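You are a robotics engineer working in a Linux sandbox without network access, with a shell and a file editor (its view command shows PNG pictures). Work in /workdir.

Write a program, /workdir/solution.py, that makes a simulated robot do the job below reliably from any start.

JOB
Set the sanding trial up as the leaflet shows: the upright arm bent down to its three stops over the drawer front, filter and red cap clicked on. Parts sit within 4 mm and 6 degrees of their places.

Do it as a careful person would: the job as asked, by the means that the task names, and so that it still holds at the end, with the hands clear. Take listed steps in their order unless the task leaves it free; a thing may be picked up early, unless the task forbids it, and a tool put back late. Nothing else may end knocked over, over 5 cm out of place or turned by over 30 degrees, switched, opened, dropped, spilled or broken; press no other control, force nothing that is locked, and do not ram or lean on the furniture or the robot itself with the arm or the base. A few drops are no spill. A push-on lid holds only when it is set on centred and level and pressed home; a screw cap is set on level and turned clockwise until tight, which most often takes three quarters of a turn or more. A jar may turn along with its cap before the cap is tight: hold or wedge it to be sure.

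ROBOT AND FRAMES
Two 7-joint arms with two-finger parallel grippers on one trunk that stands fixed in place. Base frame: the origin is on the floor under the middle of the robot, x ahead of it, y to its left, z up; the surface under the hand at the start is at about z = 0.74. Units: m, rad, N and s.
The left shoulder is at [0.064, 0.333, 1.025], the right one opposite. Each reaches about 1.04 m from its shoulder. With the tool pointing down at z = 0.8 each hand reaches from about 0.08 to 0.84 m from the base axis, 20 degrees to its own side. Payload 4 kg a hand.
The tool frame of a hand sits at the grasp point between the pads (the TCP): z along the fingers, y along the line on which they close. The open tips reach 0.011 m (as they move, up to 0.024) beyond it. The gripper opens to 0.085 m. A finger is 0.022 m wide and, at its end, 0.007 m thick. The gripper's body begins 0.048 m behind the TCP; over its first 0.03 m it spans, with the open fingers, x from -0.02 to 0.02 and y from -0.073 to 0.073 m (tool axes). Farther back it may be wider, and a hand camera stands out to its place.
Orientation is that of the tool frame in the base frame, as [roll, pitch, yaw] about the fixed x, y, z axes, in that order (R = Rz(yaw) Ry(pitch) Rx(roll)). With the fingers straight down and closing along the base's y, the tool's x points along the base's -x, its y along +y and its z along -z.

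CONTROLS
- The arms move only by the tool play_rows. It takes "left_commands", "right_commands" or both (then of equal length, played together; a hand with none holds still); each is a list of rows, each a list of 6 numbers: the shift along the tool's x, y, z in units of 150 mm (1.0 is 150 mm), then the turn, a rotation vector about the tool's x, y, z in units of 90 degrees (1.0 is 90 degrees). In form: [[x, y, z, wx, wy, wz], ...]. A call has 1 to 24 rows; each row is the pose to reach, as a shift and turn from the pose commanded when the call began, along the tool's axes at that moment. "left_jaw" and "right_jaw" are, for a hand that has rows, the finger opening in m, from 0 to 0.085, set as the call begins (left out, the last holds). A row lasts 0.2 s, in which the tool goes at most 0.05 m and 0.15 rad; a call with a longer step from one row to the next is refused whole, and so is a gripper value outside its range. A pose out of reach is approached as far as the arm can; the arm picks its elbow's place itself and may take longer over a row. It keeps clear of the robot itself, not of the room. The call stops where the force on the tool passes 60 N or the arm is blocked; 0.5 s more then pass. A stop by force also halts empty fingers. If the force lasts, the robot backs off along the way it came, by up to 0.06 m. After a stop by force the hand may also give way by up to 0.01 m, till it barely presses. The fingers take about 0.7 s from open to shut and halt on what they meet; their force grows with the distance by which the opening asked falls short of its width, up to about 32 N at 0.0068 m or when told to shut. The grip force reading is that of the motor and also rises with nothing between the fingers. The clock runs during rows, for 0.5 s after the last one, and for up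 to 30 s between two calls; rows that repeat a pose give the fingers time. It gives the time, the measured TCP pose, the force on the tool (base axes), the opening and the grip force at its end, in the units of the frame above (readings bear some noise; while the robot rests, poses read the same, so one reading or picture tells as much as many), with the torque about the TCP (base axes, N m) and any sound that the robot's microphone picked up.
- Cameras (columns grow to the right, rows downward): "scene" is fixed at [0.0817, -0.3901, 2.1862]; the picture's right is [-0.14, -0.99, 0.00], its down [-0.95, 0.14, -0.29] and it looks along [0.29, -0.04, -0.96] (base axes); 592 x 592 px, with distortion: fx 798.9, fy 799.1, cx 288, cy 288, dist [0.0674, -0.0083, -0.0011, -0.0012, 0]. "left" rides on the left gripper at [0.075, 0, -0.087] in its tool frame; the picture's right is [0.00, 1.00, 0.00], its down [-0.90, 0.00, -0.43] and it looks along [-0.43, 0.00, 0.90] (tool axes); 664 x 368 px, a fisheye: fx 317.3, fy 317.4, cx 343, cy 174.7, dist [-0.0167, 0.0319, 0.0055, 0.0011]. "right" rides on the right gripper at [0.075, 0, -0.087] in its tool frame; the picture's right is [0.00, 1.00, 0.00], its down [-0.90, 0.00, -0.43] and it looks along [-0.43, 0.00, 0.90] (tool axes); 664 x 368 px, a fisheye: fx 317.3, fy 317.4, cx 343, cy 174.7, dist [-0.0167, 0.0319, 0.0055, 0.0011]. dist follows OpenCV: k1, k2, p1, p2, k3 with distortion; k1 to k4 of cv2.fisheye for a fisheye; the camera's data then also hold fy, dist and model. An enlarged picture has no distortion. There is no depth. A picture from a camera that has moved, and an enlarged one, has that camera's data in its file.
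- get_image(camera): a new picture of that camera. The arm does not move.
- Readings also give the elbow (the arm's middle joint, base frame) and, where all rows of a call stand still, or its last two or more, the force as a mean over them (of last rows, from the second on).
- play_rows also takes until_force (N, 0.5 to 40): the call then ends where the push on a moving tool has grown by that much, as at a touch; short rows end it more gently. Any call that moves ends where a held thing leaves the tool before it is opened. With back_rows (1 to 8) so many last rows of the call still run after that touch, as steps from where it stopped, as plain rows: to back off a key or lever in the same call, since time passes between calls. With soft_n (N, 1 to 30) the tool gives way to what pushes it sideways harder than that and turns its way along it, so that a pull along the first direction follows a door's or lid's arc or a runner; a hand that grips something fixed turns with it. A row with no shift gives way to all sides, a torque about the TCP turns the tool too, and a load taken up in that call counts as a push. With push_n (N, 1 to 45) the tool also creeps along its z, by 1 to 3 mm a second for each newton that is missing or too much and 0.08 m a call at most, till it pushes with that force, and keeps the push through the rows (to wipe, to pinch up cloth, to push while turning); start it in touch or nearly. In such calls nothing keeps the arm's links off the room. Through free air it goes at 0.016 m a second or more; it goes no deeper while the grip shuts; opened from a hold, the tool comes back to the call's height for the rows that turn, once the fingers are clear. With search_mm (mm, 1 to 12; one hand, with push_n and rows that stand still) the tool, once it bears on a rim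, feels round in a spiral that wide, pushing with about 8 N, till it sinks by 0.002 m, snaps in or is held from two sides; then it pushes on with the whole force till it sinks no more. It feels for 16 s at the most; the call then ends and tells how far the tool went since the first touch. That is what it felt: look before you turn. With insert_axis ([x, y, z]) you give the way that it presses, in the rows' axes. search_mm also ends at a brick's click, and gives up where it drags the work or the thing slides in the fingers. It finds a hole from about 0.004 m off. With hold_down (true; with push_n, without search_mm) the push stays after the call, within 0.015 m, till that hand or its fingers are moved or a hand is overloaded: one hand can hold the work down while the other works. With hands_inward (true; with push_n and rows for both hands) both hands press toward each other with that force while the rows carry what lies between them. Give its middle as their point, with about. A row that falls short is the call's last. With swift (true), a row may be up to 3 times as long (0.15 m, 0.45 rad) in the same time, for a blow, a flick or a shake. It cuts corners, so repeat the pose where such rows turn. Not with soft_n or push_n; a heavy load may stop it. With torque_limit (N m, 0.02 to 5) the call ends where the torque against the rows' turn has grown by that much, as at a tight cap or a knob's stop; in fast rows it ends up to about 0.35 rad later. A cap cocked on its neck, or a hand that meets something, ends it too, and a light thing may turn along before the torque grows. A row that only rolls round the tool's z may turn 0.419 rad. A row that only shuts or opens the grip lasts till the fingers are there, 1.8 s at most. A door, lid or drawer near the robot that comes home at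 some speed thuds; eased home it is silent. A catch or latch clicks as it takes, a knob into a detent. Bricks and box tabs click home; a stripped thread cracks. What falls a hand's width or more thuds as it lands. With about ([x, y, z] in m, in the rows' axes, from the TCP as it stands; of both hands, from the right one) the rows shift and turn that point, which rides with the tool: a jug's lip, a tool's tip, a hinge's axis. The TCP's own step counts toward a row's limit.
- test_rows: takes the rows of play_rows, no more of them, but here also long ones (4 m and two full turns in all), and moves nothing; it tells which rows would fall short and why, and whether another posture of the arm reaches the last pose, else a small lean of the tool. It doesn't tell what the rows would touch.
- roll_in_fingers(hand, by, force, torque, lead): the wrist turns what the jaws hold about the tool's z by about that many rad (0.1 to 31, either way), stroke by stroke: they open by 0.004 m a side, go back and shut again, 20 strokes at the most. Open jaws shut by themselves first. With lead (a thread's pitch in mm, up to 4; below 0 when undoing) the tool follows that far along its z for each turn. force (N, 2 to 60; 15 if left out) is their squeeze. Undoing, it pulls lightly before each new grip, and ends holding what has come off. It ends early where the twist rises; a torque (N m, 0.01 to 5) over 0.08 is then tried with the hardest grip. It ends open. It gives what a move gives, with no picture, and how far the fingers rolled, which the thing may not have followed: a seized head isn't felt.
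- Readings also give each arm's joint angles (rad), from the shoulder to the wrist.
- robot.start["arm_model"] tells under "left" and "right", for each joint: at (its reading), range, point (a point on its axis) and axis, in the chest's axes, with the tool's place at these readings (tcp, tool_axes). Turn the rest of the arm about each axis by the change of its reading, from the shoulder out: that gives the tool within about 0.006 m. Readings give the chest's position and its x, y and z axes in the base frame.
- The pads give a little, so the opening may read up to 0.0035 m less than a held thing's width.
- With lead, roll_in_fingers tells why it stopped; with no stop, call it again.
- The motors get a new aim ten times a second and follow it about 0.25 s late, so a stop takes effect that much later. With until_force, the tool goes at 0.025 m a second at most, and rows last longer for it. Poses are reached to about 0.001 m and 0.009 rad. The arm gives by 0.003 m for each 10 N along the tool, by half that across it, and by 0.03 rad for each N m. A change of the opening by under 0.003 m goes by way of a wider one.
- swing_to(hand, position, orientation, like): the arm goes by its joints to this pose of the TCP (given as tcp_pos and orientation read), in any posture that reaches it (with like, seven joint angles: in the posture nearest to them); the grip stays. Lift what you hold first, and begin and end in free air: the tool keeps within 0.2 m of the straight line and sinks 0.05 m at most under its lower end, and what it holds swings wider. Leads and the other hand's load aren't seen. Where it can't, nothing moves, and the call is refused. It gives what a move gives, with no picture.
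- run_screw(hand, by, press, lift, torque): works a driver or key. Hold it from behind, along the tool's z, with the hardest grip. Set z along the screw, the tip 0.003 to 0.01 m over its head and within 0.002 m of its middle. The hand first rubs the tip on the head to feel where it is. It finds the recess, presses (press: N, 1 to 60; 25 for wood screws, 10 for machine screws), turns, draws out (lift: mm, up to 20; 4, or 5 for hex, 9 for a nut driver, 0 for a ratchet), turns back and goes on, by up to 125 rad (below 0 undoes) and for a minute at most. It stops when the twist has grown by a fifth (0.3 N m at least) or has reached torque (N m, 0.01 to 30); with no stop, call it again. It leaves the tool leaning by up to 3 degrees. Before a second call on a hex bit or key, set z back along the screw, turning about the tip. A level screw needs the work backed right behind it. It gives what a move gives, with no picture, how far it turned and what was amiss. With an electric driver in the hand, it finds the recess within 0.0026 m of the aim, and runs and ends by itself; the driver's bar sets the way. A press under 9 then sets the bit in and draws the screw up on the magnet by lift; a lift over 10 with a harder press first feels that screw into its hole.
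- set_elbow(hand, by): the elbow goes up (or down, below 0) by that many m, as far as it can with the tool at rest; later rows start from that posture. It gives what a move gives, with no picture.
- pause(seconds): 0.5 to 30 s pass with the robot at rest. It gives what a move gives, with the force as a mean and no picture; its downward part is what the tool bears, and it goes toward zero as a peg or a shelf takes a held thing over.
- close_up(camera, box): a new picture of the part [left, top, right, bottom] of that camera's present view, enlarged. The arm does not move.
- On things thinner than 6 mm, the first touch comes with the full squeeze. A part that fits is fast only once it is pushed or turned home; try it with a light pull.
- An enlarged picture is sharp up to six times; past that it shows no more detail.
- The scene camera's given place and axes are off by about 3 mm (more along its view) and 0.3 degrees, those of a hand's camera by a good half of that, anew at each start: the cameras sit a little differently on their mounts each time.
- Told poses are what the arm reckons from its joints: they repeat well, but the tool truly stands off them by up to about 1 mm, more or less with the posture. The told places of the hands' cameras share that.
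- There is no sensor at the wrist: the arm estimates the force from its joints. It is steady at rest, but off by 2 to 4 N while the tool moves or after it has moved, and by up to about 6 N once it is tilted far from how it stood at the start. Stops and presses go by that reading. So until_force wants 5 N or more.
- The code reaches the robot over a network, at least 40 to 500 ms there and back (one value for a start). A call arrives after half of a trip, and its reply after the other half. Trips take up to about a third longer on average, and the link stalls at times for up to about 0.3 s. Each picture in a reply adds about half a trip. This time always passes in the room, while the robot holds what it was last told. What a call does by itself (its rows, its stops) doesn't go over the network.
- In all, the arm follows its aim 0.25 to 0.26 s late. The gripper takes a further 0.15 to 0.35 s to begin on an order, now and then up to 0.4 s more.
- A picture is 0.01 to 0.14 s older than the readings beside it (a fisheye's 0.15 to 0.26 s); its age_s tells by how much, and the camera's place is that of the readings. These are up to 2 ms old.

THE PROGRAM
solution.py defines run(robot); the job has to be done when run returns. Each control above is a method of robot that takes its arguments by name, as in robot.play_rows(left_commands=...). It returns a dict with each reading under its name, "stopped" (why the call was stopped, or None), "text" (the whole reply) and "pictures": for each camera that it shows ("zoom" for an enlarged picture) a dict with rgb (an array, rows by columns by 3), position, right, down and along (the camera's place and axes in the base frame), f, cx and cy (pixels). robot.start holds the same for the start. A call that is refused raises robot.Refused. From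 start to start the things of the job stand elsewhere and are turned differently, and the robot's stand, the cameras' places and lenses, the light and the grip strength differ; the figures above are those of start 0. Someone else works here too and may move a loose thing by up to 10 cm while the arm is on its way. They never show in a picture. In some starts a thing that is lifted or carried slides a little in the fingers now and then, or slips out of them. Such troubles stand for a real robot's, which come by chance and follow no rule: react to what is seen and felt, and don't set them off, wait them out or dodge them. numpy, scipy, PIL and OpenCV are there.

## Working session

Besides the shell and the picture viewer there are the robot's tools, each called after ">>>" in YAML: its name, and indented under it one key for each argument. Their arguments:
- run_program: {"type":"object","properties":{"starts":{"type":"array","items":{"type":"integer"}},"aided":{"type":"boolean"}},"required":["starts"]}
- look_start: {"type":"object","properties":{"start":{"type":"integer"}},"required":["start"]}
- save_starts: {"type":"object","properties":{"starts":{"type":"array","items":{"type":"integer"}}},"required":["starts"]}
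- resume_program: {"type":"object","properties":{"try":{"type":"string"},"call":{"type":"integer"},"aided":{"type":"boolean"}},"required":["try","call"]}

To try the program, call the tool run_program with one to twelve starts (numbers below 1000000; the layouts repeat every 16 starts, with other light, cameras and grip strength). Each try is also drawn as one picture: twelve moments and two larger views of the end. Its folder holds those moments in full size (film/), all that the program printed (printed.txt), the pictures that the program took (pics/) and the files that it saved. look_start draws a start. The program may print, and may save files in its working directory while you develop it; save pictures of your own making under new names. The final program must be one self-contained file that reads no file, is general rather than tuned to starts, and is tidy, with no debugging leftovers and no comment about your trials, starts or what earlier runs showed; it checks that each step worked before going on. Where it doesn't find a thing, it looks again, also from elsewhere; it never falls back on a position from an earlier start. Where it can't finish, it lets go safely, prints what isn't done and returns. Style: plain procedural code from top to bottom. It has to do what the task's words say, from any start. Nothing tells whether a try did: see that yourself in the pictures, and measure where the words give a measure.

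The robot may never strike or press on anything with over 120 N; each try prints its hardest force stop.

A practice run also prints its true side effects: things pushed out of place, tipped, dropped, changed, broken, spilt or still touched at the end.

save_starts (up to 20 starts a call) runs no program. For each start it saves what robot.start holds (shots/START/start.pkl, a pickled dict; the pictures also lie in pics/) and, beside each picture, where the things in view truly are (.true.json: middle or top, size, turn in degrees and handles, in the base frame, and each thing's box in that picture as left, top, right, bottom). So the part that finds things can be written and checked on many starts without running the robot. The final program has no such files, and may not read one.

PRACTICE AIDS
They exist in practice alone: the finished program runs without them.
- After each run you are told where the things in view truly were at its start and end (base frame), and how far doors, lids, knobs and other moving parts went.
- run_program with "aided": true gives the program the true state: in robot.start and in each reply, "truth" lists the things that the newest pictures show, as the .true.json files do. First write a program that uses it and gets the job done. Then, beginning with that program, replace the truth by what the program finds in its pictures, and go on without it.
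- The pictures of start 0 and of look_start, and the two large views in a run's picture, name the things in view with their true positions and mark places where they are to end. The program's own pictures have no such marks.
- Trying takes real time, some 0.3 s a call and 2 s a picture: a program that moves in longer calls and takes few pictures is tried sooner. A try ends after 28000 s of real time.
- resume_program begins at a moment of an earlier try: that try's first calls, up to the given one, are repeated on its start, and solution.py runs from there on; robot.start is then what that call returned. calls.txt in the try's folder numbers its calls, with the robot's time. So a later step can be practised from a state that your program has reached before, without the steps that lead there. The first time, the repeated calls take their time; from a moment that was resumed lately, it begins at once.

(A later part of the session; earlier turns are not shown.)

>>> run_program:
  starts: [100,101,102,103,104,105,106,107,108,109,110,111]

```text
start 100: the program ran to its end; ended at 899 s after 455 calls; force stops 0; side effects: none; picture: runs/023_start100/film.png
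truly, at the start (base frame, m): bench dog middle [0.377, -0.009, 0.754], turned -33.0 degrees; bench dog middle [0.463, -0.204, 0.754], turned 165.0 degrees; bench dog middle [0.506, -0.222, 0.754], turned 39.0 degrees; bench dog middle [0.569, -0.186, 0.766], turned 28.0 degrees; back fence middle [0.469, 0.434, 0.754], turned -17.0 degrees; primed drawer front middle [0.559, 0.295, 0.761], turned -4.0 degrees; ring weight middle [0.378, -0.238, 0.746], turned 167.0 degrees; ring weight middle [0.744, -0.116, 0.746], turned -154.0 degrees; keeper cap middle [0.651, -0.178, 0.761], turned 25.0 degrees; dust filter middle [0.628, -0.117, 0.777], turned -90.0 degrees; sander head middle [0.501, -0.054, 1.117], turned to -0.0 degrees (shut 0.0, open 70.0); forearm link middle [0.589, -0.052, 1.015], turned to -0.0 degrees (shut 0.0, open 90.0); trial arm kit board middle [0.53, 0.095, 0.753], turned -90.0 degrees; trial bed middle [0.53, 0.07, 0.788], turned -90.0 degrees; upper arm link middle [0.551, -0.052, 0.874], turned to -0.0 degrees (shut 0.0, open 20.0); leaflet middle [0.782, 0.141, 0.873], turned -90.0 degrees
truly, at the end (base frame, m): bench dog middle [0.5, 0.032, 0.77], turned -21.0 degrees; bench dog middle [0.462, 0.065, 0.77], turned 3.0 degrees; bench dog middle [0.5, 0.199, 0.77], turned 128.0 degrees; bench dog middle [0.463, 0.166, 0.77], turned 162.0 degrees; back fence middle [0.538, 0.116, 0.77], turned -90.0 degrees; primed drawer front middle [0.5, 0.116, 0.779], turned -90.0 degrees; ring weight middle [0.5, 0.116, 0.925], turned -148.0 degrees; ring weight middle [0.501, 0.115, 0.937], turned -111.0 degrees; keeper cap middle [0.5, 0.116, 0.953], turned 66.0 degrees; dust filter middle [0.5, 0.17, 0.861], turned -60.0 degrees
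truly, parts that move: sander head turns from 0 (shut) to 70 (open) degrees: -0 at the start, -0 to 70 on the way, 70 at the end; forearm link turns from 0 (shut) to 90 (open) degrees: -0 at the start, -0 to 90 on the way, 90 at the end; upper arm link turns from 0 (shut) to 20 (open) degrees: -0 at the start, -0 to 20 on the way, 20 at the end

start 101: the program ran to its end; ended at 920 s after 443 calls; force stops 0; side effects: none; picture: runs/023_start101/film.png
truly, at the start (base frame, m): bench dog middle [0.342, -0.284, 0.754], turned 167.0 degrees; bench dog middle [0.404, -0.198, 0.766], turned 45.0 degrees; bench dog middle [0.586, -0.214, 0.754], turned 105.0 degrees; bench dog middle [0.254, -0.257, 0.754], turned -78.0 degrees; back fence middle [0.418, 0.415, 0.748], turned 178.0 degrees; primed drawer front middle [0.38, 0.235, 0.761], turned 0.0 degrees; ring weight middle [0.582, -0.143, 0.746], turned 33.0 degrees; ring weight middle [0.418, -0.322, 0.746], turned 147.0 degrees; keeper cap middle [0.49, -0.235, 0.761], turned 56.0 degrees; dust filter middle [0.478, -0.167, 0.777], turned -90.0 degrees; forearm link middle [0.439, -0.102, 1.015], turned to -0.0 degrees (shut 0.0, open 90.0); sander head middle [0.351, -0.104, 1.117], turned to -0.0 degrees (shut 0.0, open 70.0); upper arm link middle [0.401, -0.102, 0.874], turned to -0.0 degrees (shut 0.0, open 20.0); leaflet middle [0.648, 0.138, 0.873], turned -83.0 degrees; trial bed middle [0.38, 0.02, 0.788], turned -90.0 degrees; trial arm kit board middle [0.38, 0.045, 0.753], turned -90.0 degrees
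truly, at the end (base frame, m): bench dog middle [0.35, 0.149, 0.77], turned -119.0 degrees; bench dog middle [0.313, 0.015, 0.77], turned 55.0 degrees; bench dog middle [0.35, -0.018, 0.77], turned 85.0 degrees; bench dog middle [0.312, 0.116, 0.77], turned -64.0 degrees; back fence middle [0.388, 0.065, 0.77], turned -90.0 degrees; primed drawer front middle [0.35, 0.065, 0.779], turned -90.0 degrees; ring weight middle [0.35, 0.065, 0.937], turned 81.0 degrees; ring weight middle [0.35, 0.065, 0.925], turned -139.0 degrees; keeper cap middle [0.35, 0.065, 0.953], turned 101.0 degrees; dust filter middle [0.35, 0.119, 0.861], turned -120.0 degrees
truly, parts that move: forearm link turns from 0 (shut) to 90 (open) degrees: -0 at the start, -0 to 90 on the way, 90 at the end; sander head turns from 0 (shut) to 70 (open) degrees: -0 at the start, -0 to 70 on the way, 70 at the end; upper arm link turns from 0 (shut) to 20 (open) degrees: -0 at the start, -0 to 20 on the way, 20 at the end

start 102: the program ran to its end; ended at 994 s after 458 calls; force stops 0; side effects: none; picture: runs/023_start102/film.png
truly, at the start (base frame, m): bench dog middle [0.365, -0.555, 0.766], turned -63.0 degrees; bench dog middle [0.475, -0.413, 0.754], turned -132.0 degrees; bench dog middle [0.336, -0.728, 0.754], turned 14.0 degrees; bench dog middle [0.372, -0.807, 0.754], turned -155.0 degrees; back fence middle [0.826, -0.3, 0.754], turned -18.0 degrees; primed drawer front middle [0.763, -0.405, 0.761], turned -40.0 degrees; ring weight middle [0.296, -0.563, 0.746], turned -157.0 degrees; ring weight middle [0.297, -0.786, 0.746], turned 33.0 degrees; keeper cap middle [0.474, -0.781, 0.761], turned -135.0 degrees; dust filter middle [0.503, -0.739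, 0.777], turned -135.0 degrees; sander head middle [0.457, -0.605, 1.117], turned to -0.0 degrees (shut 0.0, open 70.0); forearm link middle [0.521, -0.665, 1.015], turned to -0.0 degrees (shut 0.0, open 90.0); upper arm link middle [0.494, -0.639, 0.874], turned to -0.0 degrees (shut 0.0, open 20.0)
truly, at the end (base frame, m): bench dog middle [0.515, -0.493, 0.77], turned 106.0 degrees; bench dog middle [0.518, -0.544, 0.77], turned -149.0 degrees; bench dog middle [0.586, -0.423, 0.77], turned 178.0 degrees; bench dog middle [0.636, -0.426, 0.77], turned -109.0 degrees; back fence middle [0.604, -0.511, 0.77], turned -135.0 degrees; primed drawer front middle [0.576, -0.485, 0.779], turned -135.0 degrees; ring weight middle [0.576, -0.485, 0.925], turned -94.0 degrees; ring weight middle [0.577, -0.484, 0.937], turned 95.0 degrees; keeper cap middle [0.577, -0.484, 0.953], turned -105.0 degrees; dust filter middle [0.615, -0.446, 0.861], turned -105.0 degrees
truly, parts that move: sander head turns from 0 (shut) to 70 (open) degrees: -0 at the start, -0 to 70 on the way, 70 at the end; forearm link turns from 0 (shut) to 90 (open) degrees: -0 at the start, -0 to 90 on the way, 90 at the end; upper arm link turns from 0 (shut) to 20 (open) degrees: -0 at the start, -0 to 20 on the way, 20 at the end

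start 103: the program ran to its end; ended at 652 s after 378 calls; force stops 0; side effects: none; picture: runs/023_start103/film.png
truly, at the start (base frame, m): bench dog middle [0.478, -0.683, 0.754], turned -33.0 degrees; bench dog middle [0.35, -0.402, 0.754], turned -96.0 degrees; bench dog middle [0.221, -0.664, 0.754], turned 57.0 degrees; bench dog middle [0.489, -0.759, 0.754], turned 161.0 degrees; back fence middle [0.776, -0.231, 0.754], turned -25.0 degrees; primed drawer front middle [0.647, -0.315, 0.761], turned -45.0 degrees; ring weight middle [0.235, -0.516, 0.746], turned 69.0 degrees; ring weight middle [0.297, -0.429, 0.746], turned 21.0 degrees; keeper cap middle [0.404, -0.711, 0.761], turned -135.0 degrees; dust filter middle [0.432, -0.668, 0.777], turned -135.0 degrees; forearm link middle [0.45, -0.594, 1.015], turned to -0.0 degrees (shut 0.0, open 90.0); sander head middle [0.386, -0.534, 1.117], turned to -0.0 degrees (shut 0.0, open 70.0); door rail middle [0.344, -0.879, 0.749], turned -45.0 degrees; upper arm link middle [0.424, -0.568, 0.874], turned to -0.0 degrees (shut 0.0, open 20.0); door rail middle [0.398, -0.825, 0.749], turned -45.0 degrees; plain stile middle [0.319, -0.961, 0.749], turned -45.0 degrees
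truly, at the end (base frame, m): bench dog middle [0.444, -0.422, 0.77], turned 74.0 degrees; bench dog middle [0.446, -0.472, 0.77], turned -109.0 degrees; bench dog middle [0.565, -0.354, 0.77], turned 146.0 degrees; bench dog middle [0.515, -0.352, 0.77], turned -153.0 degrees; back fence middle [0.532, -0.44, 0.77], turned -135.0 degrees; primed drawer front middle [0.506, -0.414, 0.779], turned -135.0 degrees; ring weight middle [0.506, -0.414, 0.925], turned 37.0 degrees; ring weight middle [0.505, -0.414, 0.937], turned -25.0 degrees; keeper cap middle [0.506, -0.414, 0.953], turned -89.0 degrees; dust filter middle [0.544, -0.375, 0.861], turned -165.0 degrees; upper arm link middle [0.441, -0.55, 0.87], turned to 20.0 degrees (shut 0.0, open 20.0)
truly, parts that move: forearm link turns from 0 (shut) to 90 (open) degrees: -0 at the start, -0 to 90 on the way, 90 at the end; sander head turns from 0 (shut) to 70 (open) degrees: -0 at the start, -0 to 70 on the way, 70 at the end; upper arm link turns from 0 (shut) to 20 (open) degrees: -0 at the start, -0 to 20 on the way, 20 at the end

start 104: the program ran to its end; ended at 822 s after 442 calls; force stops 0; side effects: none; picture: runs/023_start104/film.png
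truly, at the start (base frame, m): bench dog middle [0.315, -0.122, 0.754], turned 46.0 degrees; bench dog middle [0.34, -0.297, 0.754], turned 87.0 degrees; bench dog middle [0.615, 0.079, 0.754], turned -164.0 degrees; bench dog middle [0.461, -0.296, 0.754], turned 74.0 degrees; back fence middle [0.545, 0.384, 0.754], turned 13.0 degrees; primed drawer front middle [0.48, 0.235, 0.761], turned 0.0 degrees; ring weight middle [0.513, -0.306, 0.746], turned -93.0 degrees; ring weight middle [0.329, -0.249, 0.746], turned 26.0 degrees; keeper cap middle [0.58, -0.229, 0.761], turned -64.0 degrees; dust filter middle [0.578, -0.167, 0.777], turned -90.0 degrees; forearm link middle [0.539, -0.102, 1.015], turned to -0.0 degrees (shut 0.0, open 90.0); sander head middle [0.451, -0.104, 1.117], turned to -0.0 degrees (shut 0.0, open 70.0); upper arm link middle [0.501, -0.102, 0.874], turned to -0.0 degrees (shut 0.0, open 20.0); trial bed middle [0.48, 0.02, 0.788], turned -90.0 degrees; trial arm kit board middle [0.48, 0.045, 0.753], turned -90.0 degrees; door rail middle [0.665, -0.302, 0.749], turned 0.0 degrees
truly, at the end (base frame, m): bench dog middle [0.45, 0.149, 0.77], turned 75.0 degrees; bench dog middle [0.413, 0.115, 0.77], turned 118.0 degrees; bench dog middle [0.45, -0.018, 0.77], turned -120.0 degrees; bench dog middle [0.412, 0.015, 0.77], turned 88.0 degrees; back fence middle [0.488, 0.065, 0.77], turned -90.0 degrees; primed drawer front middle [0.45, 0.065, 0.779], turned -90.0 degrees; ring weight middle [0.45, 0.065, 0.925], turned -54.0 degrees; ring weight middle [0.451, 0.065, 0.937], turned 90.0 degrees; keeper cap middle [0.45, 0.065, 0.953], turned -33.0 degrees; dust filter middle [0.45, 0.119, 0.861], turned -120.0 degrees
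truly, parts that move: forearm link turns from 0 (shut) to 90 (open) degrees: -0 at the start, -0 to 90 on the way, 90 at the end; sander head turns from 0 (shut) to 70 (open) degrees: -0 at the start, -0 to 70 on the way, 70 at the end; upper arm link turns from 0 (shut) to 20 (open) degrees: -0 at the start, -0 to 20 on the way, 20 at the end

start 105: the program ran to its end; ended at 712 s after 392 calls; force stops 0; side effects: none; picture: runs/023_start105/film.png
truly, at the start (base frame, m): bench dog middle [0.646, 0.476, 0.748], turned -89.0 degrees; bench dog middle [0.624, 0.335, 0.754], turned -32.0 degrees; bench dog middle [0.269, 0.264, 0.754], turned -48.0 degrees; bench dog middle [0.481, 0.351, 0.766], turned -108.0 degrees; back fence middle [0.328, 0.861, 0.763], turned 21.0 degrees; primed drawer front middle [0.43, 0.785, 0.761], turned 0.0 degrees; ring weight middle [0.428, 0.205, 0.746], turned -44.0 degrees; ring weight middle [0.455, 0.286, 0.746], turned 165.0 degrees; keeper cap middle [0.526, 0.326, 0.761], turned 126.0 degrees; dust filter middle [0.528, 0.383, 0.777], turned -90.0 degrees; sander head middle [0.401, 0.445, 1.117], turned to -0.0 degrees (shut 0.0, open 70.0); forearm link middle [0.489, 0.448, 1.015], turned to -0.0 degrees (shut 0.0, open 90.0); upper arm link middle [0.451, 0.448, 0.874], turned to -0.0 degrees (shut 0.0, open 20.0); trial bed middle [0.43, 0.57, 0.788], turned -90.0 degrees; trial arm kit board middle [0.43, 0.595, 0.753], turned -90.0 degrees; leaflet middle [0.737, 0.628, 0.873], turned -79.0 degrees
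truly, at the end (base frame, m): bench dog middle [0.362, 0.666, 0.77], turned 56.0 degrees; bench dog middle [0.4, 0.699, 0.77], turned 11.0 degrees; bench dog middle [0.362, 0.565, 0.77], turned 56.0 degrees; bench dog middle [0.4, 0.531, 0.77], turned 42.0 degrees; back fence middle [0.438, 0.615, 0.77], turned -90.0 degrees; primed drawer front middle [0.4, 0.615, 0.779], turned -90.0 degrees; ring weight middle [0.4, 0.615, 0.925], turned 30.0 degrees; ring weight middle [0.4, 0.615, 0.937], turned -137.0 degrees; keeper cap middle [0.4, 0.615, 0.953], turned -173.0 degrees; dust filter middle [0.4, 0.669, 0.861], turned -120.0 degrees; forearm link middle [0.489, 0.561, 0.915], turned to 90.0 degrees (shut 0.0, open 90.0); sander head middle [0.401, 0.618, 0.85], turned to 70.0 degrees (shut 0.0, open 70.0); upper arm link middle [0.451, 0.473, 0.87], turned to 20.0 degrees (shut 0.0, open 20.0)
truly, parts that move: sander head turns from 0 (shut) to 70 (open) degrees: -0 at the start, -0 to 70 on the way, 70 at the end; forearm link turns from 0 (shut) to 90 (open) degrees: -0 at the start, -0 to 90 on the way, 90 at the end; upper arm link turns from 0 (shut) to 20 (open) degrees: -0 at the start, -0 to 20 on the way, 20 at the end

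start 106: the program ran to its end; ended at 1072 s after 532 calls; force stops 0; side effects: none; picture: runs/023_start106/film.png
truly, at the start (base frame, m): bench dog middle [0.272, -0.327, 0.754], turned 68.0 degrees; bench dog middle [0.589, -0.214, 0.754], turned 56.0 degrees; bench dog middle [0.568, -0.165, 0.754], turned 175.0 degrees; bench dog middle [0.287, -0.137, 0.754], turned -41.0 degrees; back fence middle [0.332, 0.346, 0.748], turned 16.0 degrees; primed drawer front middle [0.43, 0.185, 0.761], turned 0.0 degrees; ring weight middle [0.269, -0.203, 0.746], turned -121.0 degrees; ring weight middle [0.453, -0.399, 0.746], turned 156.0 degrees; keeper cap middle [0.531, -0.31, 0.749], turned 12.0 degrees; dust filter middle [0.528, -0.217, 0.777], turned -90.0 degrees; sander head middle [0.401, -0.154, 1.117], turned to -0.0 degrees (shut 0.0, open 70.0); forearm link middle [0.489, -0.152, 1.015], turned to -0.0 degrees (shut 0.0, open 90.0); upper arm link middle [0.451, -0.152, 0.874], turned to -0.0 degrees (shut 0.0, open 20.0); trial bed middle [0.43, -0.03, 0.788], turned -90.0 degrees; trial arm kit board middle [0.43, -0.005, 0.753], turned -90.0 degrees; door rail middle [0.615, -0.428, 0.749], turned 0.0 degrees
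truly, at the end (base frame, m): bench dog middle [0.362, 0.066, 0.77], turned -117.0 degrees; bench dog middle [0.4, 0.099, 0.77], turned 146.0 degrees; bench dog middle [0.362, -0.034, 0.77], turned -63.0 degrees; bench dog middle [0.4, -0.068, 0.77], turned -65.0 degrees; back fence middle [0.438, 0.015, 0.77], turned -90.0 degrees; primed drawer front middle [0.4, 0.015, 0.779], turned -90.0 degrees; ring weight middle [0.399, 0.016, 0.937], turned 164.0 degrees; ring weight middle [0.4, 0.015, 0.925], turned -129.0 degrees; keeper cap middle [0.4, 0.016, 0.953], turned 109.0 degrees; dust filter middle [0.4, 0.07, 0.861], turned -120.0 degrees
truly, parts that move: sander head turns from 0 (shut) to 70 (open) degrees: -0 at the start, -0 to 70 on the way, 70 at the end; forearm link turns from 0 (shut) to 90 (open) degrees: -0 at the start, -0 to 90 on the way, 90 at the end; upper arm link turns from 0 (shut) to 20 (open) degrees: -0 at the start, -0 to 20 on the way, 20 at the end

start 107: the program ran to its end; ended at 861 s after 393 calls; force stops 0; side effects: none; picture: runs/023_start107/film.png
truly, at the start (base frame, m): bench dog middle [0.592, -0.261, 0.754], turned -168.0 degrees; bench dog middle [0.453, -0.362, 0.754], turned 133.0 degrees; bench dog middle [0.425, -0.327, 0.754], turned -24.0 degrees; bench dog middle [0.296, 0.027, 0.754], turned 167.0 degrees; back fence middle [0.425, 0.311, 0.754], turned 156.0 degrees; primed drawer front middle [0.43, 0.185, 0.761], turned 0.0 degrees; ring weight middle [0.462, -0.274, 0.758], turned 104.0 degrees; ring weight middle [0.267, -0.186, 0.746], turned -164.0 degrees; keeper cap middle [0.538, -0.267, 0.761], turned -90.0 degrees; dust filter middle [0.542, -0.216,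 0.777], turned -3.0 degrees; sander head middle [0.401, -0.154, 1.117], turned to -0.0 degrees (shut 0.0, open 70.0); forearm link middle [0.489, -0.152, 1.015], turned to -0.0 degrees (shut 0.0, open 90.0); upper arm link middle [0.451, -0.152, 0.874], turned to -0.0 degrees (shut 0.0, open 20.0); trial bed middle [0.43, -0.03, 0.788], turned -90.0 degrees; trial arm kit board middle [0.43, -0.005, 0.753], turned -90.0 degrees; door rail middle [0.615, -0.428, 0.749], turned 0.0 degrees
truly, at the end (base frame, m): bench dog middle [0.362, -0.034, 0.77], turned 115.0 degrees; bench dog middle [0.4, 0.099, 0.77], turned -152.0 degrees; bench dog middle [0.362, 0.066, 0.77], turned 36.0 degrees; bench dog middle [0.4, -0.068, 0.77], turned 62.0 degrees; back fence middle [0.438, 0.016, 0.77], turned 90.0 degrees; primed drawer front middle [0.4, 0.015, 0.779], turned -90.0 degrees; ring weight middle [0.4, 0.015, 0.925], turned 163.0 degrees; ring weight middle [0.399, 0.016, 0.937], turned 121.0 degrees; keeper cap middle [0.4, 0.016, 0.953], turned -45.0 degrees; dust filter middle [0.4, 0.07, 0.861], turned -49.0 degrees
truly, parts that move: sander head turns from 0 (shut) to 70 (open) degrees: -0 at the start, -0 to 70 on the way, 70 at the end; forearm link turns from 0 (shut) to 90 (open) degrees: -0 at the start, -0 to 90 on the way, 90 at the end; upper arm link turns from 0 (shut) to 20 (open) degrees: -0 at the start, -0 to 20 on the way, 20 at the end

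start 108: the program ran to its end; ended at 843 s after 421 calls; force stops 0; side effects: none; picture: runs/023_start108/film.png
truly, at the start (base frame, m): bench dog middle [0.555, -0.324, 0.754], turned 67.0 degrees; bench dog middle [0.315, -0.137, 0.754], turned 92.0 degrees; bench dog middle [0.352, -0.124, 0.766], turned 47.0 degrees; bench dog middle [0.338, -0.206, 0.751], turned 148.0 degrees; back fence middle [0.412, 0.381, 0.754], turned -156.0 degrees; primed drawer front middle [0.48, 0.235, 0.761], turned 0.0 degrees; ring weight middle [0.65, -0.184, 0.746], turned -110.0 degrees; ring weight middle [0.457, -0.309, 0.746], turned -97.0 degrees; keeper cap middle [0.588, -0.217, 0.761], turned -90.0 degrees; dust filter middle [0.578, -0.167, 0.777], turned -90.0 degrees; sander head middle [0.451, -0.104, 1.117], turned to -0.0 degrees (shut 0.0, open 70.0); forearm link middle [0.539, -0.102, 1.015], turned to -0.0 degrees (shut 0.0, open 90.0); upper arm link middle [0.501, -0.102, 0.874], turned to -0.0 degrees (shut 0.0, open 20.0); trial bed middle [0.48, 0.02, 0.788], turned -90.0 degrees; trial arm kit board middle [0.48, 0.045, 0.753], turned -90.0 degrees; door rail middle [0.667, -0.313, 0.749], turned -2.0 degrees
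truly, at the end (base frame, m): bench dog middle [0.412, 0.116, 0.77], turned 127.0 degrees; bench dog middle [0.45, 0.149, 0.77], turned 75.0 degrees; bench dog middle [0.45, -0.018, 0.77], turned 34.0 degrees; bench dog middle [0.412, 0.016, 0.77], turned -123.0 degrees; back fence middle [0.488, 0.065, 0.77], turned 90.0 degrees; primed drawer front middle [0.45, 0.066, 0.779], turned -90.0 degrees; ring weight middle [0.45, 0.066, 0.937], turned -81.0 degrees; ring weight middle [0.45, 0.065, 0.925], turned -40.0 degrees; keeper cap middle [0.45, 0.066, 0.953], turned -61.0 degrees; dust filter middle [0.45, 0.12, 0.861], turned -120.0 degrees
truly, parts that move: sander head turns from 0 (shut) to 70 (open) degrees: -0 at the start, -0 to 70 on the way, 70 at the end; forearm link turns from 0 (shut) to 90 (open) degrees: -0 at the start, -0 to 90 on the way, 90 at the end; upper arm link turns from 0 (shut) to 20 (open) degrees: -0 at the start, -0 to 20 on the way, 20 at the end

start 109: the program ran to its end; ended at 1001 s after 542 calls; force stops 0; side effects: none; picture: runs/023_start109/film.png
truly, at the start (base frame, m): bench dog middle [0.506, -0.063, 0.766], turned -5.0 degrees; bench dog middle [0.449, -0.212, 0.766], turned 83.0 degrees; bench dog middle [0.231, -0.144, 0.754], turned -1.0 degrees; bench dog middle [0.463, -0.26, 0.748], turned -15.0 degrees; back fence middle [0.38, 0.31, 0.767], turned 0.0 degrees; primed drawer front middle [0.38, 0.235, 0.761], turned 0.0 degrees; ring weight middle [0.21, -0.023, 0.746], turned 37.0 degrees; ring weight middle [0.331, -0.284, 0.746], turned 37.0 degrees; keeper cap middle [0.482, -0.229, 0.761], turned 90.0 degrees; dust filter middle [0.478, -0.167, 0.777], turned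 -90.0 degrees; forearm link middle [0.439, -0.102, 1.015], turned to -0.0 degrees (shut 0.0, open 90.0); sander head middle [0.351, -0.105, 1.117], turned to -0.0 degrees (shut 0.0, open 70.0); upper arm link middle [0.401, -0.102, 0.874], turned to -0.0 degrees (shut 0.0, open 20.0); leaflet middle [0.702, 0.024, 0.873], turned -100.0 degrees; door rail middle [0.54, -0.296, 0.749], turned 4.0 degrees; trial arm kit board middle [0.38, 0.045, 0.753], turned -90.0 degrees
truly, at the end (base frame, m): bench dog middle [0.35, -0.018, 0.77], turned -6.0 degrees; bench dog middle [0.313, 0.115, 0.77], turned 116.0 degrees; bench dog middle [0.313, 0.015, 0.77], turned 129.0 degrees; bench dog middle [0.35, 0.149, 0.77], turned -102.0 degrees; back fence middle [0.388, 0.065, 0.77], turned -90.0 degrees; primed drawer front middle [0.35, 0.065, 0.779], turned -90.0 degrees; ring weight middle [0.35, 0.066, 0.937], turned 8.0 degrees; ring weight middle [0.351, 0.066, 0.925], turned 124.0 degrees; keeper cap middle [0.35, 0.065, 0.953], turned 133.0 degrees; dust filter middle [0.35, 0.119, 0.861], turned -121.0 degrees
truly, parts that move: forearm link turns from 0 (shut) to 90 (open) degrees: -0 at the start, -0 to 90 on the way, 90 at the end; sander head turns from 0 (shut) to 70 (open) degrees: -0 at the start, -0 to 70 on the way, 70 at the end; upper arm link turns from 0 (shut) to 20 (open) degrees: -0 at the start, -0 to 20 on the way, 20 at the end

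start 110: the program ran to its end; ended at 841 s after 440 calls; force stops 0; side effects: none; picture: runs/023_start110/film.png
truly, at the start (base frame, m): bench dog middle [0.632, -0.563, 0.752], turned 130.0 degrees; bench dog middle [0.312, -0.595, 0.754], turned -117.0 degrees; bench dog middle [0.372, -0.689, 0.754], turned -139.0 degrees; bench dog middle [0.312, -0.669, 0.754], turned 94.0 degrees; back fence middle [0.823, -0.201, 0.754], turned -76.0 degrees; primed drawer front middle [0.682, -0.279, 0.761], turned -45.0 degrees; ring weight middle [0.305, -0.432, 0.746], turned -61.0 degrees; ring weight middle [0.369, -0.617, 0.758], turned -144.0 degrees; keeper cap middle [0.439, -0.701, 0.761], turned 75.0 degrees; dust filter middle [0.467, -0.633, 0.777], turned -135.0 degrees; sander head middle [0.422, -0.499, 1.117], turned to -0.0 degrees (shut 0.0, open 70.0); forearm link middle [0.485, -0.559, 1.015], turned to -0.0 degrees (shut 0.0, open 90.0); upper arm link middle [0.459, -0.533, 0.874], turned to -0.0 degrees (shut 0.0, open 20.0); trial bed middle [0.53, -0.431, 0.788], turned -135.0 degrees; trial arm kit board middle [0.548, -0.414, 0.753], turned -135.0 degrees
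truly, at the end (base frame, m): bench dog middle [0.55, -0.316, 0.77], turned 101.0 degrees; bench dog middle [0.482, -0.437, 0.77], turned 52.0 degrees; bench dog middle [0.479, -0.387, 0.77], turned -34.0 degrees; bench dog middle [0.6, -0.319, 0.77], turned 172.0 degrees; back fence middle [0.568, -0.405, 0.77], turned -135.0 degrees; primed drawer front middle [0.541, -0.379, 0.779], turned -135.0 degrees; ring weight middle [0.541, -0.379, 0.937], turned -75.0 degrees; ring weight middle [0.541, -0.379, 0.925], turned -84.0 degrees; keeper cap middle [0.541, -0.378, 0.953], turned 119.0 degrees; dust filter middle [0.579, -0.34, 0.861], turned -166.0 degrees
truly, parts that move: sander head turns from 0 (shut) to 70 (open) degrees: -0 at the start, -0 to 70 on the way, 70 at the end; forearm link turns from 0 (shut) to 90 (open) degrees: -0 at the start, -0 to 90 on the way, 90 at the end; upper arm link turns from 0 (shut) to 20 (open) degrees: -0 at the start, -0 to 20 on the way, 20 at the end

start 111: the program ran to its end; ended at 960 s after 464 calls; force stops 0; side effects: none; picture: runs/023_start111/film.png
truly, at the start (base frame, m): bench dog middle [0.605, -0.257, 0.748], turned 116.0 degrees; bench dog middle [0.485, -0.293, 0.754], turned -109.0 degrees; bench dog middle [0.625, -0.153, 0.754], turned 160.0 degrees; bench dog middle [0.308, -0.038, 0.754], turned 16.0 degrees; back fence middle [0.372, 0.293, 0.76], turned 95.0 degrees; primed drawer front middle [0.48, 0.235, 0.761], turned 0.0 degrees; ring weight middle [0.711, -0.159, 0.746], turned 125.0 degrees; ring weight middle [0.407, -0.287, 0.746], turned -8.0 degrees; keeper cap middle [0.571, -0.21, 0.761], turned 56.0 degrees; dust filter middle [0.578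, -0.167, 0.777], turned -90.0 degrees; forearm link middle [0.539, -0.102, 1.015], turned to -0.0 degrees (shut 0.0, open 90.0); sander head middle [0.451, -0.104, 1.117], turned to -0.0 degrees (shut 0.0, open 70.0); upper arm link middle [0.501, -0.102, 0.874], turned to -0.0 degrees (shut 0.0, open 20.0); trial bed middle [0.48, 0.02, 0.788], turned -90.0 degrees; trial arm kit board middle [0.48, 0.045, 0.753], turned -90.0 degrees; leaflet middle [0.777, 0.117, 0.873], turned -77.0 degrees
truly, at the end (base frame, m): bench dog middle [0.45, -0.018, 0.77], turned 96.0 degrees; bench dog middle [0.412, 0.115, 0.77], turned -22.0 degrees; bench dog middle [0.413, 0.016, 0.77], turned -94.0 degrees; bench dog middle [0.45, 0.149, 0.77], turned 17.0 degrees; back fence middle [0.488, 0.066, 0.77], turned -90.0 degrees; primed drawer front middle [0.451, 0.065, 0.779], turned -90.0 degrees; ring weight middle [0.45, 0.065, 0.937], turned 157.0 degrees; ring weight middle [0.45, 0.065, 0.925], turned 54.0 degrees; keeper cap middle [0.45, 0.066, 0.953], turned 87.0 degrees; dust filter middle [0.45, 0.12, 0.861], turned -120.0 degrees
truly, parts that move: forearm link turns from 0 (shut) to 90 (open) degrees: -0 at the start, -0 to 90 on the way, 90 at the end; sander head turns from 0 (shut) to 70 (open) degrees: -0 at the start, -0 to 70 on the way, 70 at the end; upper arm link turns from 0 (shut) to 20 (open) degrees: -0 at the start, -0 to 20 on the way, 20 at the end
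```

```bash
cd /workdir; grep "DROP\|PRINT\|Error\|FREE\|NUDGE\|leant\|REFUSED" runs/023_*/log.txt | grep -v "is set up" | cut -c1-190; grep -c "is set up" runs/023_*/log.txt | tr '\n' ' '
```

```text
runs/023_start102/log.txt:[  592|  434] PRINT Setback: the dog is no longer where it was
runs/023_start102/log.txt:[  765|  573] PRINT Setback: the dog does not sit well in the fingers
runs/023_start106/log.txt:[  557|  405] PRINT Setback: the dog is no longer where it was
runs/023_start109/log.txt:[  444|  303] PRINT Setback: the dog could not be reached
runs/023_start109/log.txt:[  504|  352] PRINT Setback: the dog could not be reached
runs/023_start109/log.txt:[  757|  546] PRINT Setback: the dog is no longer where it was
runs/023_start111/log.txt:[  692|  524] FREE dog [0.2735 0.1309 0.7478] [-0.44  0.9   0.01]
runs/023_start100/log.txt:1 runs/023_start101/log.txt:1 runs/023_start102/log.txt:1 runs/023_start103/log.txt:1 runs/023_start104/log.txt:1 runs/023_start105/log.txt:1 runs/023_start106/log.txt:1 runs/023_start107/log.txt:1 runs/023_start108/log.txt:1 runs/023_start109/log.txt:1 runs/023_start110/log.txt:1 runs/023_start111/log.txt:1 
```

View /workdir/runs/023_start109/film.png

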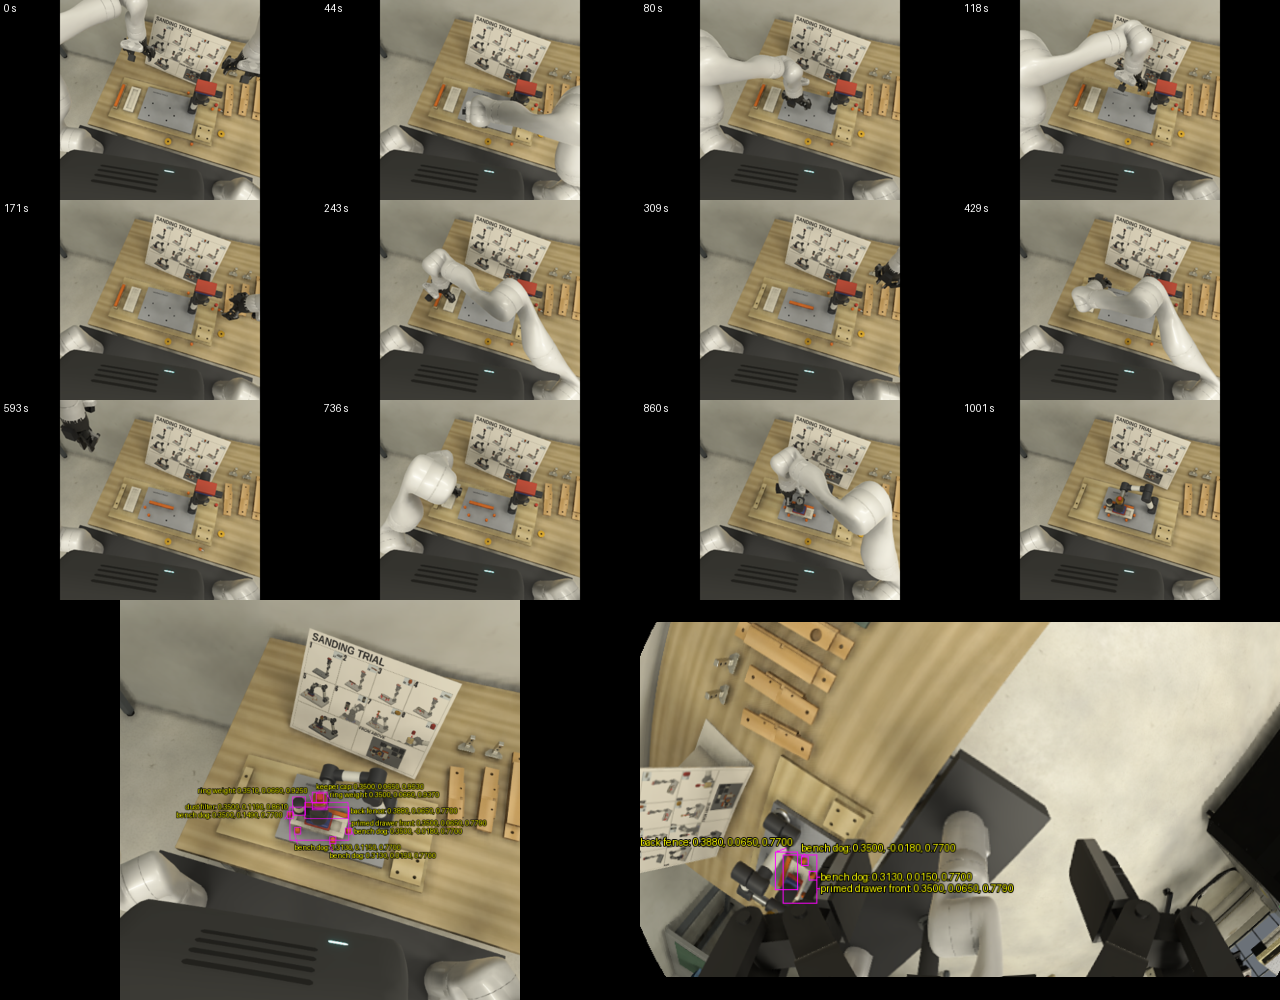

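```bash
cd /workdir && f=runs/023_start109/log.txt; n=$(grep -n "could not be reached" $f | head -1 | cut -d: -f1); sed -n "$((n-14)),$((n+62))p" $f | grep -v "swing_to\|close_up\|get_image" | cut -c1-230
```

```text
[  420|  281]   SEEN fence True
[  420|  281] #140 play_rows right n2 {} at [-0.0457  0.0076  0.8608] F [-0.2, 0.0, -1.2] open 0.0255 grip 0.1   0.8s
[  420|  283] CARRY dog
[  425|  283] PICK dog [0.2731 0.0859 0.7481] right stage 44>45 tip [ 4.9 -0.   9. ] w 16.0
[  430|  283] #141 play_rows right n1 {'right_jaw': 0.023} at [-0.0458  0.0075  0.8603] F [-0.6, -0.8, -1.0] open 0.0234 grip 0.1   4.5s
[  440|  299] #145 play_rows right n4 {} at [0.3109 0.0757 0.795 ] F [0.3, -0.2, 0.7] open 0.0234 grip 0.1   0.9s
[  442|  300]   GLANCE dog  tool [ 1.7  0.3 -1.7] rot [-0.  0. -0.] sup far 0.38 near 0.38
[  442|  300] #147 play_rows right n1 {} at [0.313  0.0752 0.7955] F [-0.2, -0.4, 0.8] open 0.0234 grip 0.0   0.7s
[  444|  301] #148 play_rows right n7 {'until_force': 7} at [0.3006 0.0784 0.7828] F [1.0, -1.0, 2.6] open 0.0234 grip 0.9 stopped in row 6 (right hand): the force on the tool changed by as muc  1.2s
[  444|  303]   FEEL short 16.8
[  444|  303] PRINT Setback: the dog could not be reached
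[  445|  303] #149 play_rows right n5 {} at [0.3125 0.0741 0.8597] F [-0.3, -0.8, 0.2] open 0.0234 grip 0.1   1.5s
[  445|  305] CARRY dog
[  445|  305] SEARCH dog
[  450|  309] #151 play_rows right n1 {'right_jaw': 0.085} at [0.2954 0.1325 0.999 ] F [-1.8, 0.2, -0.1] open 0.0851 grip 0.1   1.8s
[  473|  327] FIT dog 2 [0.2729 0.0868 0.7468] -> [0.2732 0.0858 0.7479] [-0.97  0.25 -0.  ] score 0.85 lead 0.39
[  483|  327] PICK dog [0.2732 0.0858 0.7479] right stage 45>45 tip [-4.9 -0.   9. ] w 16.0
[  487|  327] #162 play_rows right n1 {'right_jaw': 0.023} at [0.3125 0.1252 0.8503] F [-1.2, 1.2, 0.1] open 0.0231 grip 0.1   4.2s
[  499|  347] #167 play_rows right n4 {} at [0.3118 0.0763 0.7943] F [-0.3, -1.2, -0.4] open 0.0231 grip 0.2   1.3s
[  501|  349]   GLANCE dog  tool [-0.4 -0.3 -0.4] rot [-0. -0.  0.] sup far 0.82 near 0.82
[  501|  349] #169 play_rows right n1 {} at [0.3119 0.0755 0.7946] F [0.2, -0.9, -0.3] open 0.0231 grip 0.0   0.7s
[  504|  350] #170 play_rows right n7 {'until_force': 7} at [0.2987 0.0786 0.7827] F [0.2, -0.1, 0.9] open 0.0231 grip 0.1 stopped in row 6 (right hand): the force on the tool changed by as muc  2.2s
[  504|  352]   FEEL short 16.7
[  504|  352] PRINT Setback: the dog could not be reached
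[  505|  352] #171 play_rows right n5 {} at [0.3131 0.0762 0.8596] F [0.6, -1.7, -1.6] open 0.0231 grip 0.0   1.8s
[  505|  353] CARRY dog
[  505|  353] SEARCH dog
[  514|  361] #175 play_rows right n1 {'right_jaw': 0.085} at [0.2275 0.1157 0.9987] F [-1.2, 1.2, -0.9] open 0.0851 grip 0.1   1.2s
[  550|  393] FIT dog 2 [0.2736 0.0845 0.7485] -> [0.2733 0.0855 0.748 ] [-0.97  0.22 -0.07] score 1.04 lead 0.48
[  555|  393] PICK dog [0.2733 0.0855 0.748 ] right stage 41>45 tip [ 4.2 -0.   9.7] w 16.0
[  559|  393] #192 play_rows right n1 {'right_jaw': 0.023} at [0.2737 0.1393 0.8526] F [-0.3, -0.3, -0.2] open 0.0227 grip 0.1   4.6s
[  567|  405] #195 play_rows right n4 {} at [0.3078 0.0777 0.7962] F [-0.6, 0.2, 0.4] open 0.0227 grip 0.1   2.2s
[  570|  406]   GLANCE dog  tool [-0.7  0.5  0.6] rot [0. 0. 0.] sup far 0.38 near 0.38
[  571|  406] #197 play_rows right n1 {} at [0.308  0.0777 0.7967] F [-0.6, 0.1, 0.0] open 0.0227 grip 0.1   0.9s
[  573|  408] #198 play_rows right n8 {'until_force': 7} at [0.2842 0.0819 0.7705] F [0.5, -0.5, -0.4] open 0.0227 grip 0.1   2.0s
```

```bash
cd /workdir && f=runs/023_start102/log.txt; n=$(grep -n "does not sit well" $f | head -1 | cut -d: -f1); sed -n "$((n-40)),$((n+25))p" $f | grep -v "swing_to\|close_up\|get_image\|RISK" | cut -c1-200
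```

```text
[  699|  522]   BRING to [-0.095 -0.068  0.775] q [ 0.41  1.18  0.    1.34  1.08  1.58 -2.57]
[  701|  522] #218 play_rows right n3 {} at [-0.1101 -0.0823  0.8058] F [-0.9, -2.1, 1.2] open 0.0156 grip 32.8   2.0s
[  704|  524] #219 play_rows right n4 {'until_force': 7} at [-0.1101 -0.0829  0.7949] F [-0.8, -1.9, 2.3] open 0.0156 grip 32.8 stopped in row 4 (right hand): the force on the tool changed by as muc  
[  704|  526]   FEEL short 7.5
[  709|  526] #220 play_rows right n10 {'push_n': 13} at [-0.11   -0.083   0.7869] F [-2.8, -0.8, 12.6] open 0.0161 grip 32.3   5.1s
[  709|  529]   INSERT dog True off [-0.4 -0.5 -0.5] clicked False
[  713|  529] #221 play_rows right n1 {'right_jaw': 0.025099999999999997} at [-0.11   -0.083   0.7869] F [-0.5, -2.6, 1.3] open 0.0255 grip 0.1   4.8s
[  715|  531] #222 play_rows right n4 {} at [-0.1337 -0.1063  0.7893] F [-0.6, -4.2, 0.7] open 0.0255 grip 0.0   2.1s
[  717|  533]   GLANCE dog  tool [-0.2 -0.4  0.1] rot [0. 0. 0.] sup far 0.97 near 0.97
[  717|  533]   SEEN dog True
[  719|  533] #224 play_rows right n5 {} at [-0.1325 -0.1065  0.874 ] F [-0.2, -2.7, 0.0] open 0.0255 grip 0.1   1.8s
[  719|  536] CARRY dog
[  720|  536] PICK dog [ 0.1545 -0.1286  0.7727] right final 15>15 tip [-3.2 -0.   1.2] w 16.0
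[  721|  536] #225 play_rows right n1 {'right_jaw': 0.023} at [-0.1327 -0.1064  0.8736] F [-1.0, -3.1, 0.0] open 0.0231 grip 0.1   1.8s
[  731|  548] #229 play_rows right n2 {} at [ 0.1661 -0.1321  0.8239] F [0.5, 0.5, 0.0] open 0.0231 grip 0.2   1.6s
[  733|  549]   GLANCE dog  tool [-0.9  0.1  0.2] rot [-0.  0.  0.] sup far 0.99 near 0.99
[  735|  549] #231 play_rows right n1 {} at [ 0.1652 -0.1308  0.8242] F [0.4, -0.2, -0.2] open 0.0231 grip 0.0   1.2s
[  736|  551] #232 play_rows right n1 {} at [ 0.1652 -0.1326  0.8243] F [0.2, 0.2, -0.1] open 0.0231 grip 0.1   1.1s
[  737|  552] #233 play_rows right n1 {} at [ 0.1649 -0.1311  0.8235] F [0.7, -0.5, 0.4] open 0.0231 grip 0.1   1.2s
[  739|  553] #234 play_rows right n7 {'until_force': 7} at [ 0.1562 -0.1297  0.7903] F [0.6, -0.2, 1.0] open 0.0231 grip 0.0   2.0s
[  739|  556]   FEEL short 0.5
[  741|  556] #235 play_rows right n1 {'right_jaw': 0.005000000000000001} at [ 0.1564 -0.1293  0.7907] F [0.3, -0.5, 1.0] open 0.0161 grip 37.0   1.7s
[  744|  557]   HOLD dog  tool [ 0.4 -0.5 -0.1] rot [-0.1 -0.  -0.1] sup far 0.76 near 0.76
[  747|  557] #237 play_rows right n4 {} at [ 0.1563 -0.1297  0.8496] F [0.3, -0.7, -0.3] open 0.0161 grip 37.3   3.0s
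[  748|  560]   ROUTE 5 top 0.86 front -0.13
[  765|  573]   HOLD dog NONE tool [0. 0. 0.] rot [0. 0. 0.] sup far 0.33 near 0.29
[  765|  573]   BRING to [ 0.005 -0.068  0.775] q [-0.25  0.77  0.03  1.4   0.12  1.2   0.47]
[  765|  573] PRINT Setback: the dog does not sit well in the fingers
[  765|  573]   ROUTE 2 top 0.85 front -0.07
[  770|  576]   HOLD dog  tool [-0.2  0.3 -0.5] rot [0.1 0.  0.1] sup far 0.51 near 0.55
[  770|  576]   BRING to [-0.045 -0.03   0.784] q [-0.2   0.87 -0.02  1.19  0.19  1.29  0.63]
[  771|  576] #246 play_rows right n2 {} at [-0.0476 -0.0296  0.8241] F [1.1, 0.2, 1.4] open 0.0161 grip 37.0   1.5s
[  772|  578] #247 play_rows right n1 {} at [-0.048  -0.0297  0.8225] F [0.5, 0.8, 0.3] open 0.0161 grip 36.7   1.0s
[  774|  579] #248 play_rows right n1 {} at [-0.0468 -0.0285  0.8228] F [0.0, 0.3, 1.3] open 0.0161 grip 36.4   1.3s
[  776|  580] #249 play_rows right n4 {'until_force': 5} at [-0.0475 -0.0292  0.809 ] F [-0.2, -0.4, 3.7] open 0.0161 grip 37.6   2.1s
[  776|  582]   FEEL short 1.9
[  777|  582] #250 play_rows right n1 {'right_jaw': 0.025099999999999997} at [-0.0475 -0.0294  0.8075] F [-0.1, -0.1, 0.2] open 0.0255 grip 0.0   1.8s
[  779|  583] #251 play_rows right n4 {} at [-0.0561 -0.0264  0.8418] F [0.5, 0.0, 0.7] open 0.0255 grip 0.1   1.6s
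[  780|  585] #252 play_rows right n2 {} at [-0.0572 -0.0275  0.8663] F [0.0, -0.5, -0.1] open 0.0255 grip 0.1   1.1s
[  783|  588] #254 play_rows right n1 {'right_jaw': 0.085} at [-0.0746 -0.0221  0.9059] F [-0.8, -0.6, -0.2] open 0.0851 grip 0.1   1.1s
[  790|  594] FIT dog 2 [-0.045  -0.03    0.7923] -> [-0.0448 -0.0284  0.7906] [0. 0. 1.] score 0.86 lead 0.37
[  790|  594] CARRY dog
[  791|  594] PICK dog [-0.0448 -0.0284  0.7906] right final 15>15 tip [-3.2 -0.   1.2] w 16.0
[  794|  594] #258 play_rows right n1 {'right_jaw': 0.023} at [-0.0726 -0.0779  0.896 ] F [-0.5, -1.3, 0.4] open 0.0231 grip 0.1   2.6s
[  797|  601] #260 play_rows right n2 {} at [-0.0533 -0.0367  0.8419] F [-0.3, -0.2, 1.2] open 0.0231 grip 0.0   1.1s
```

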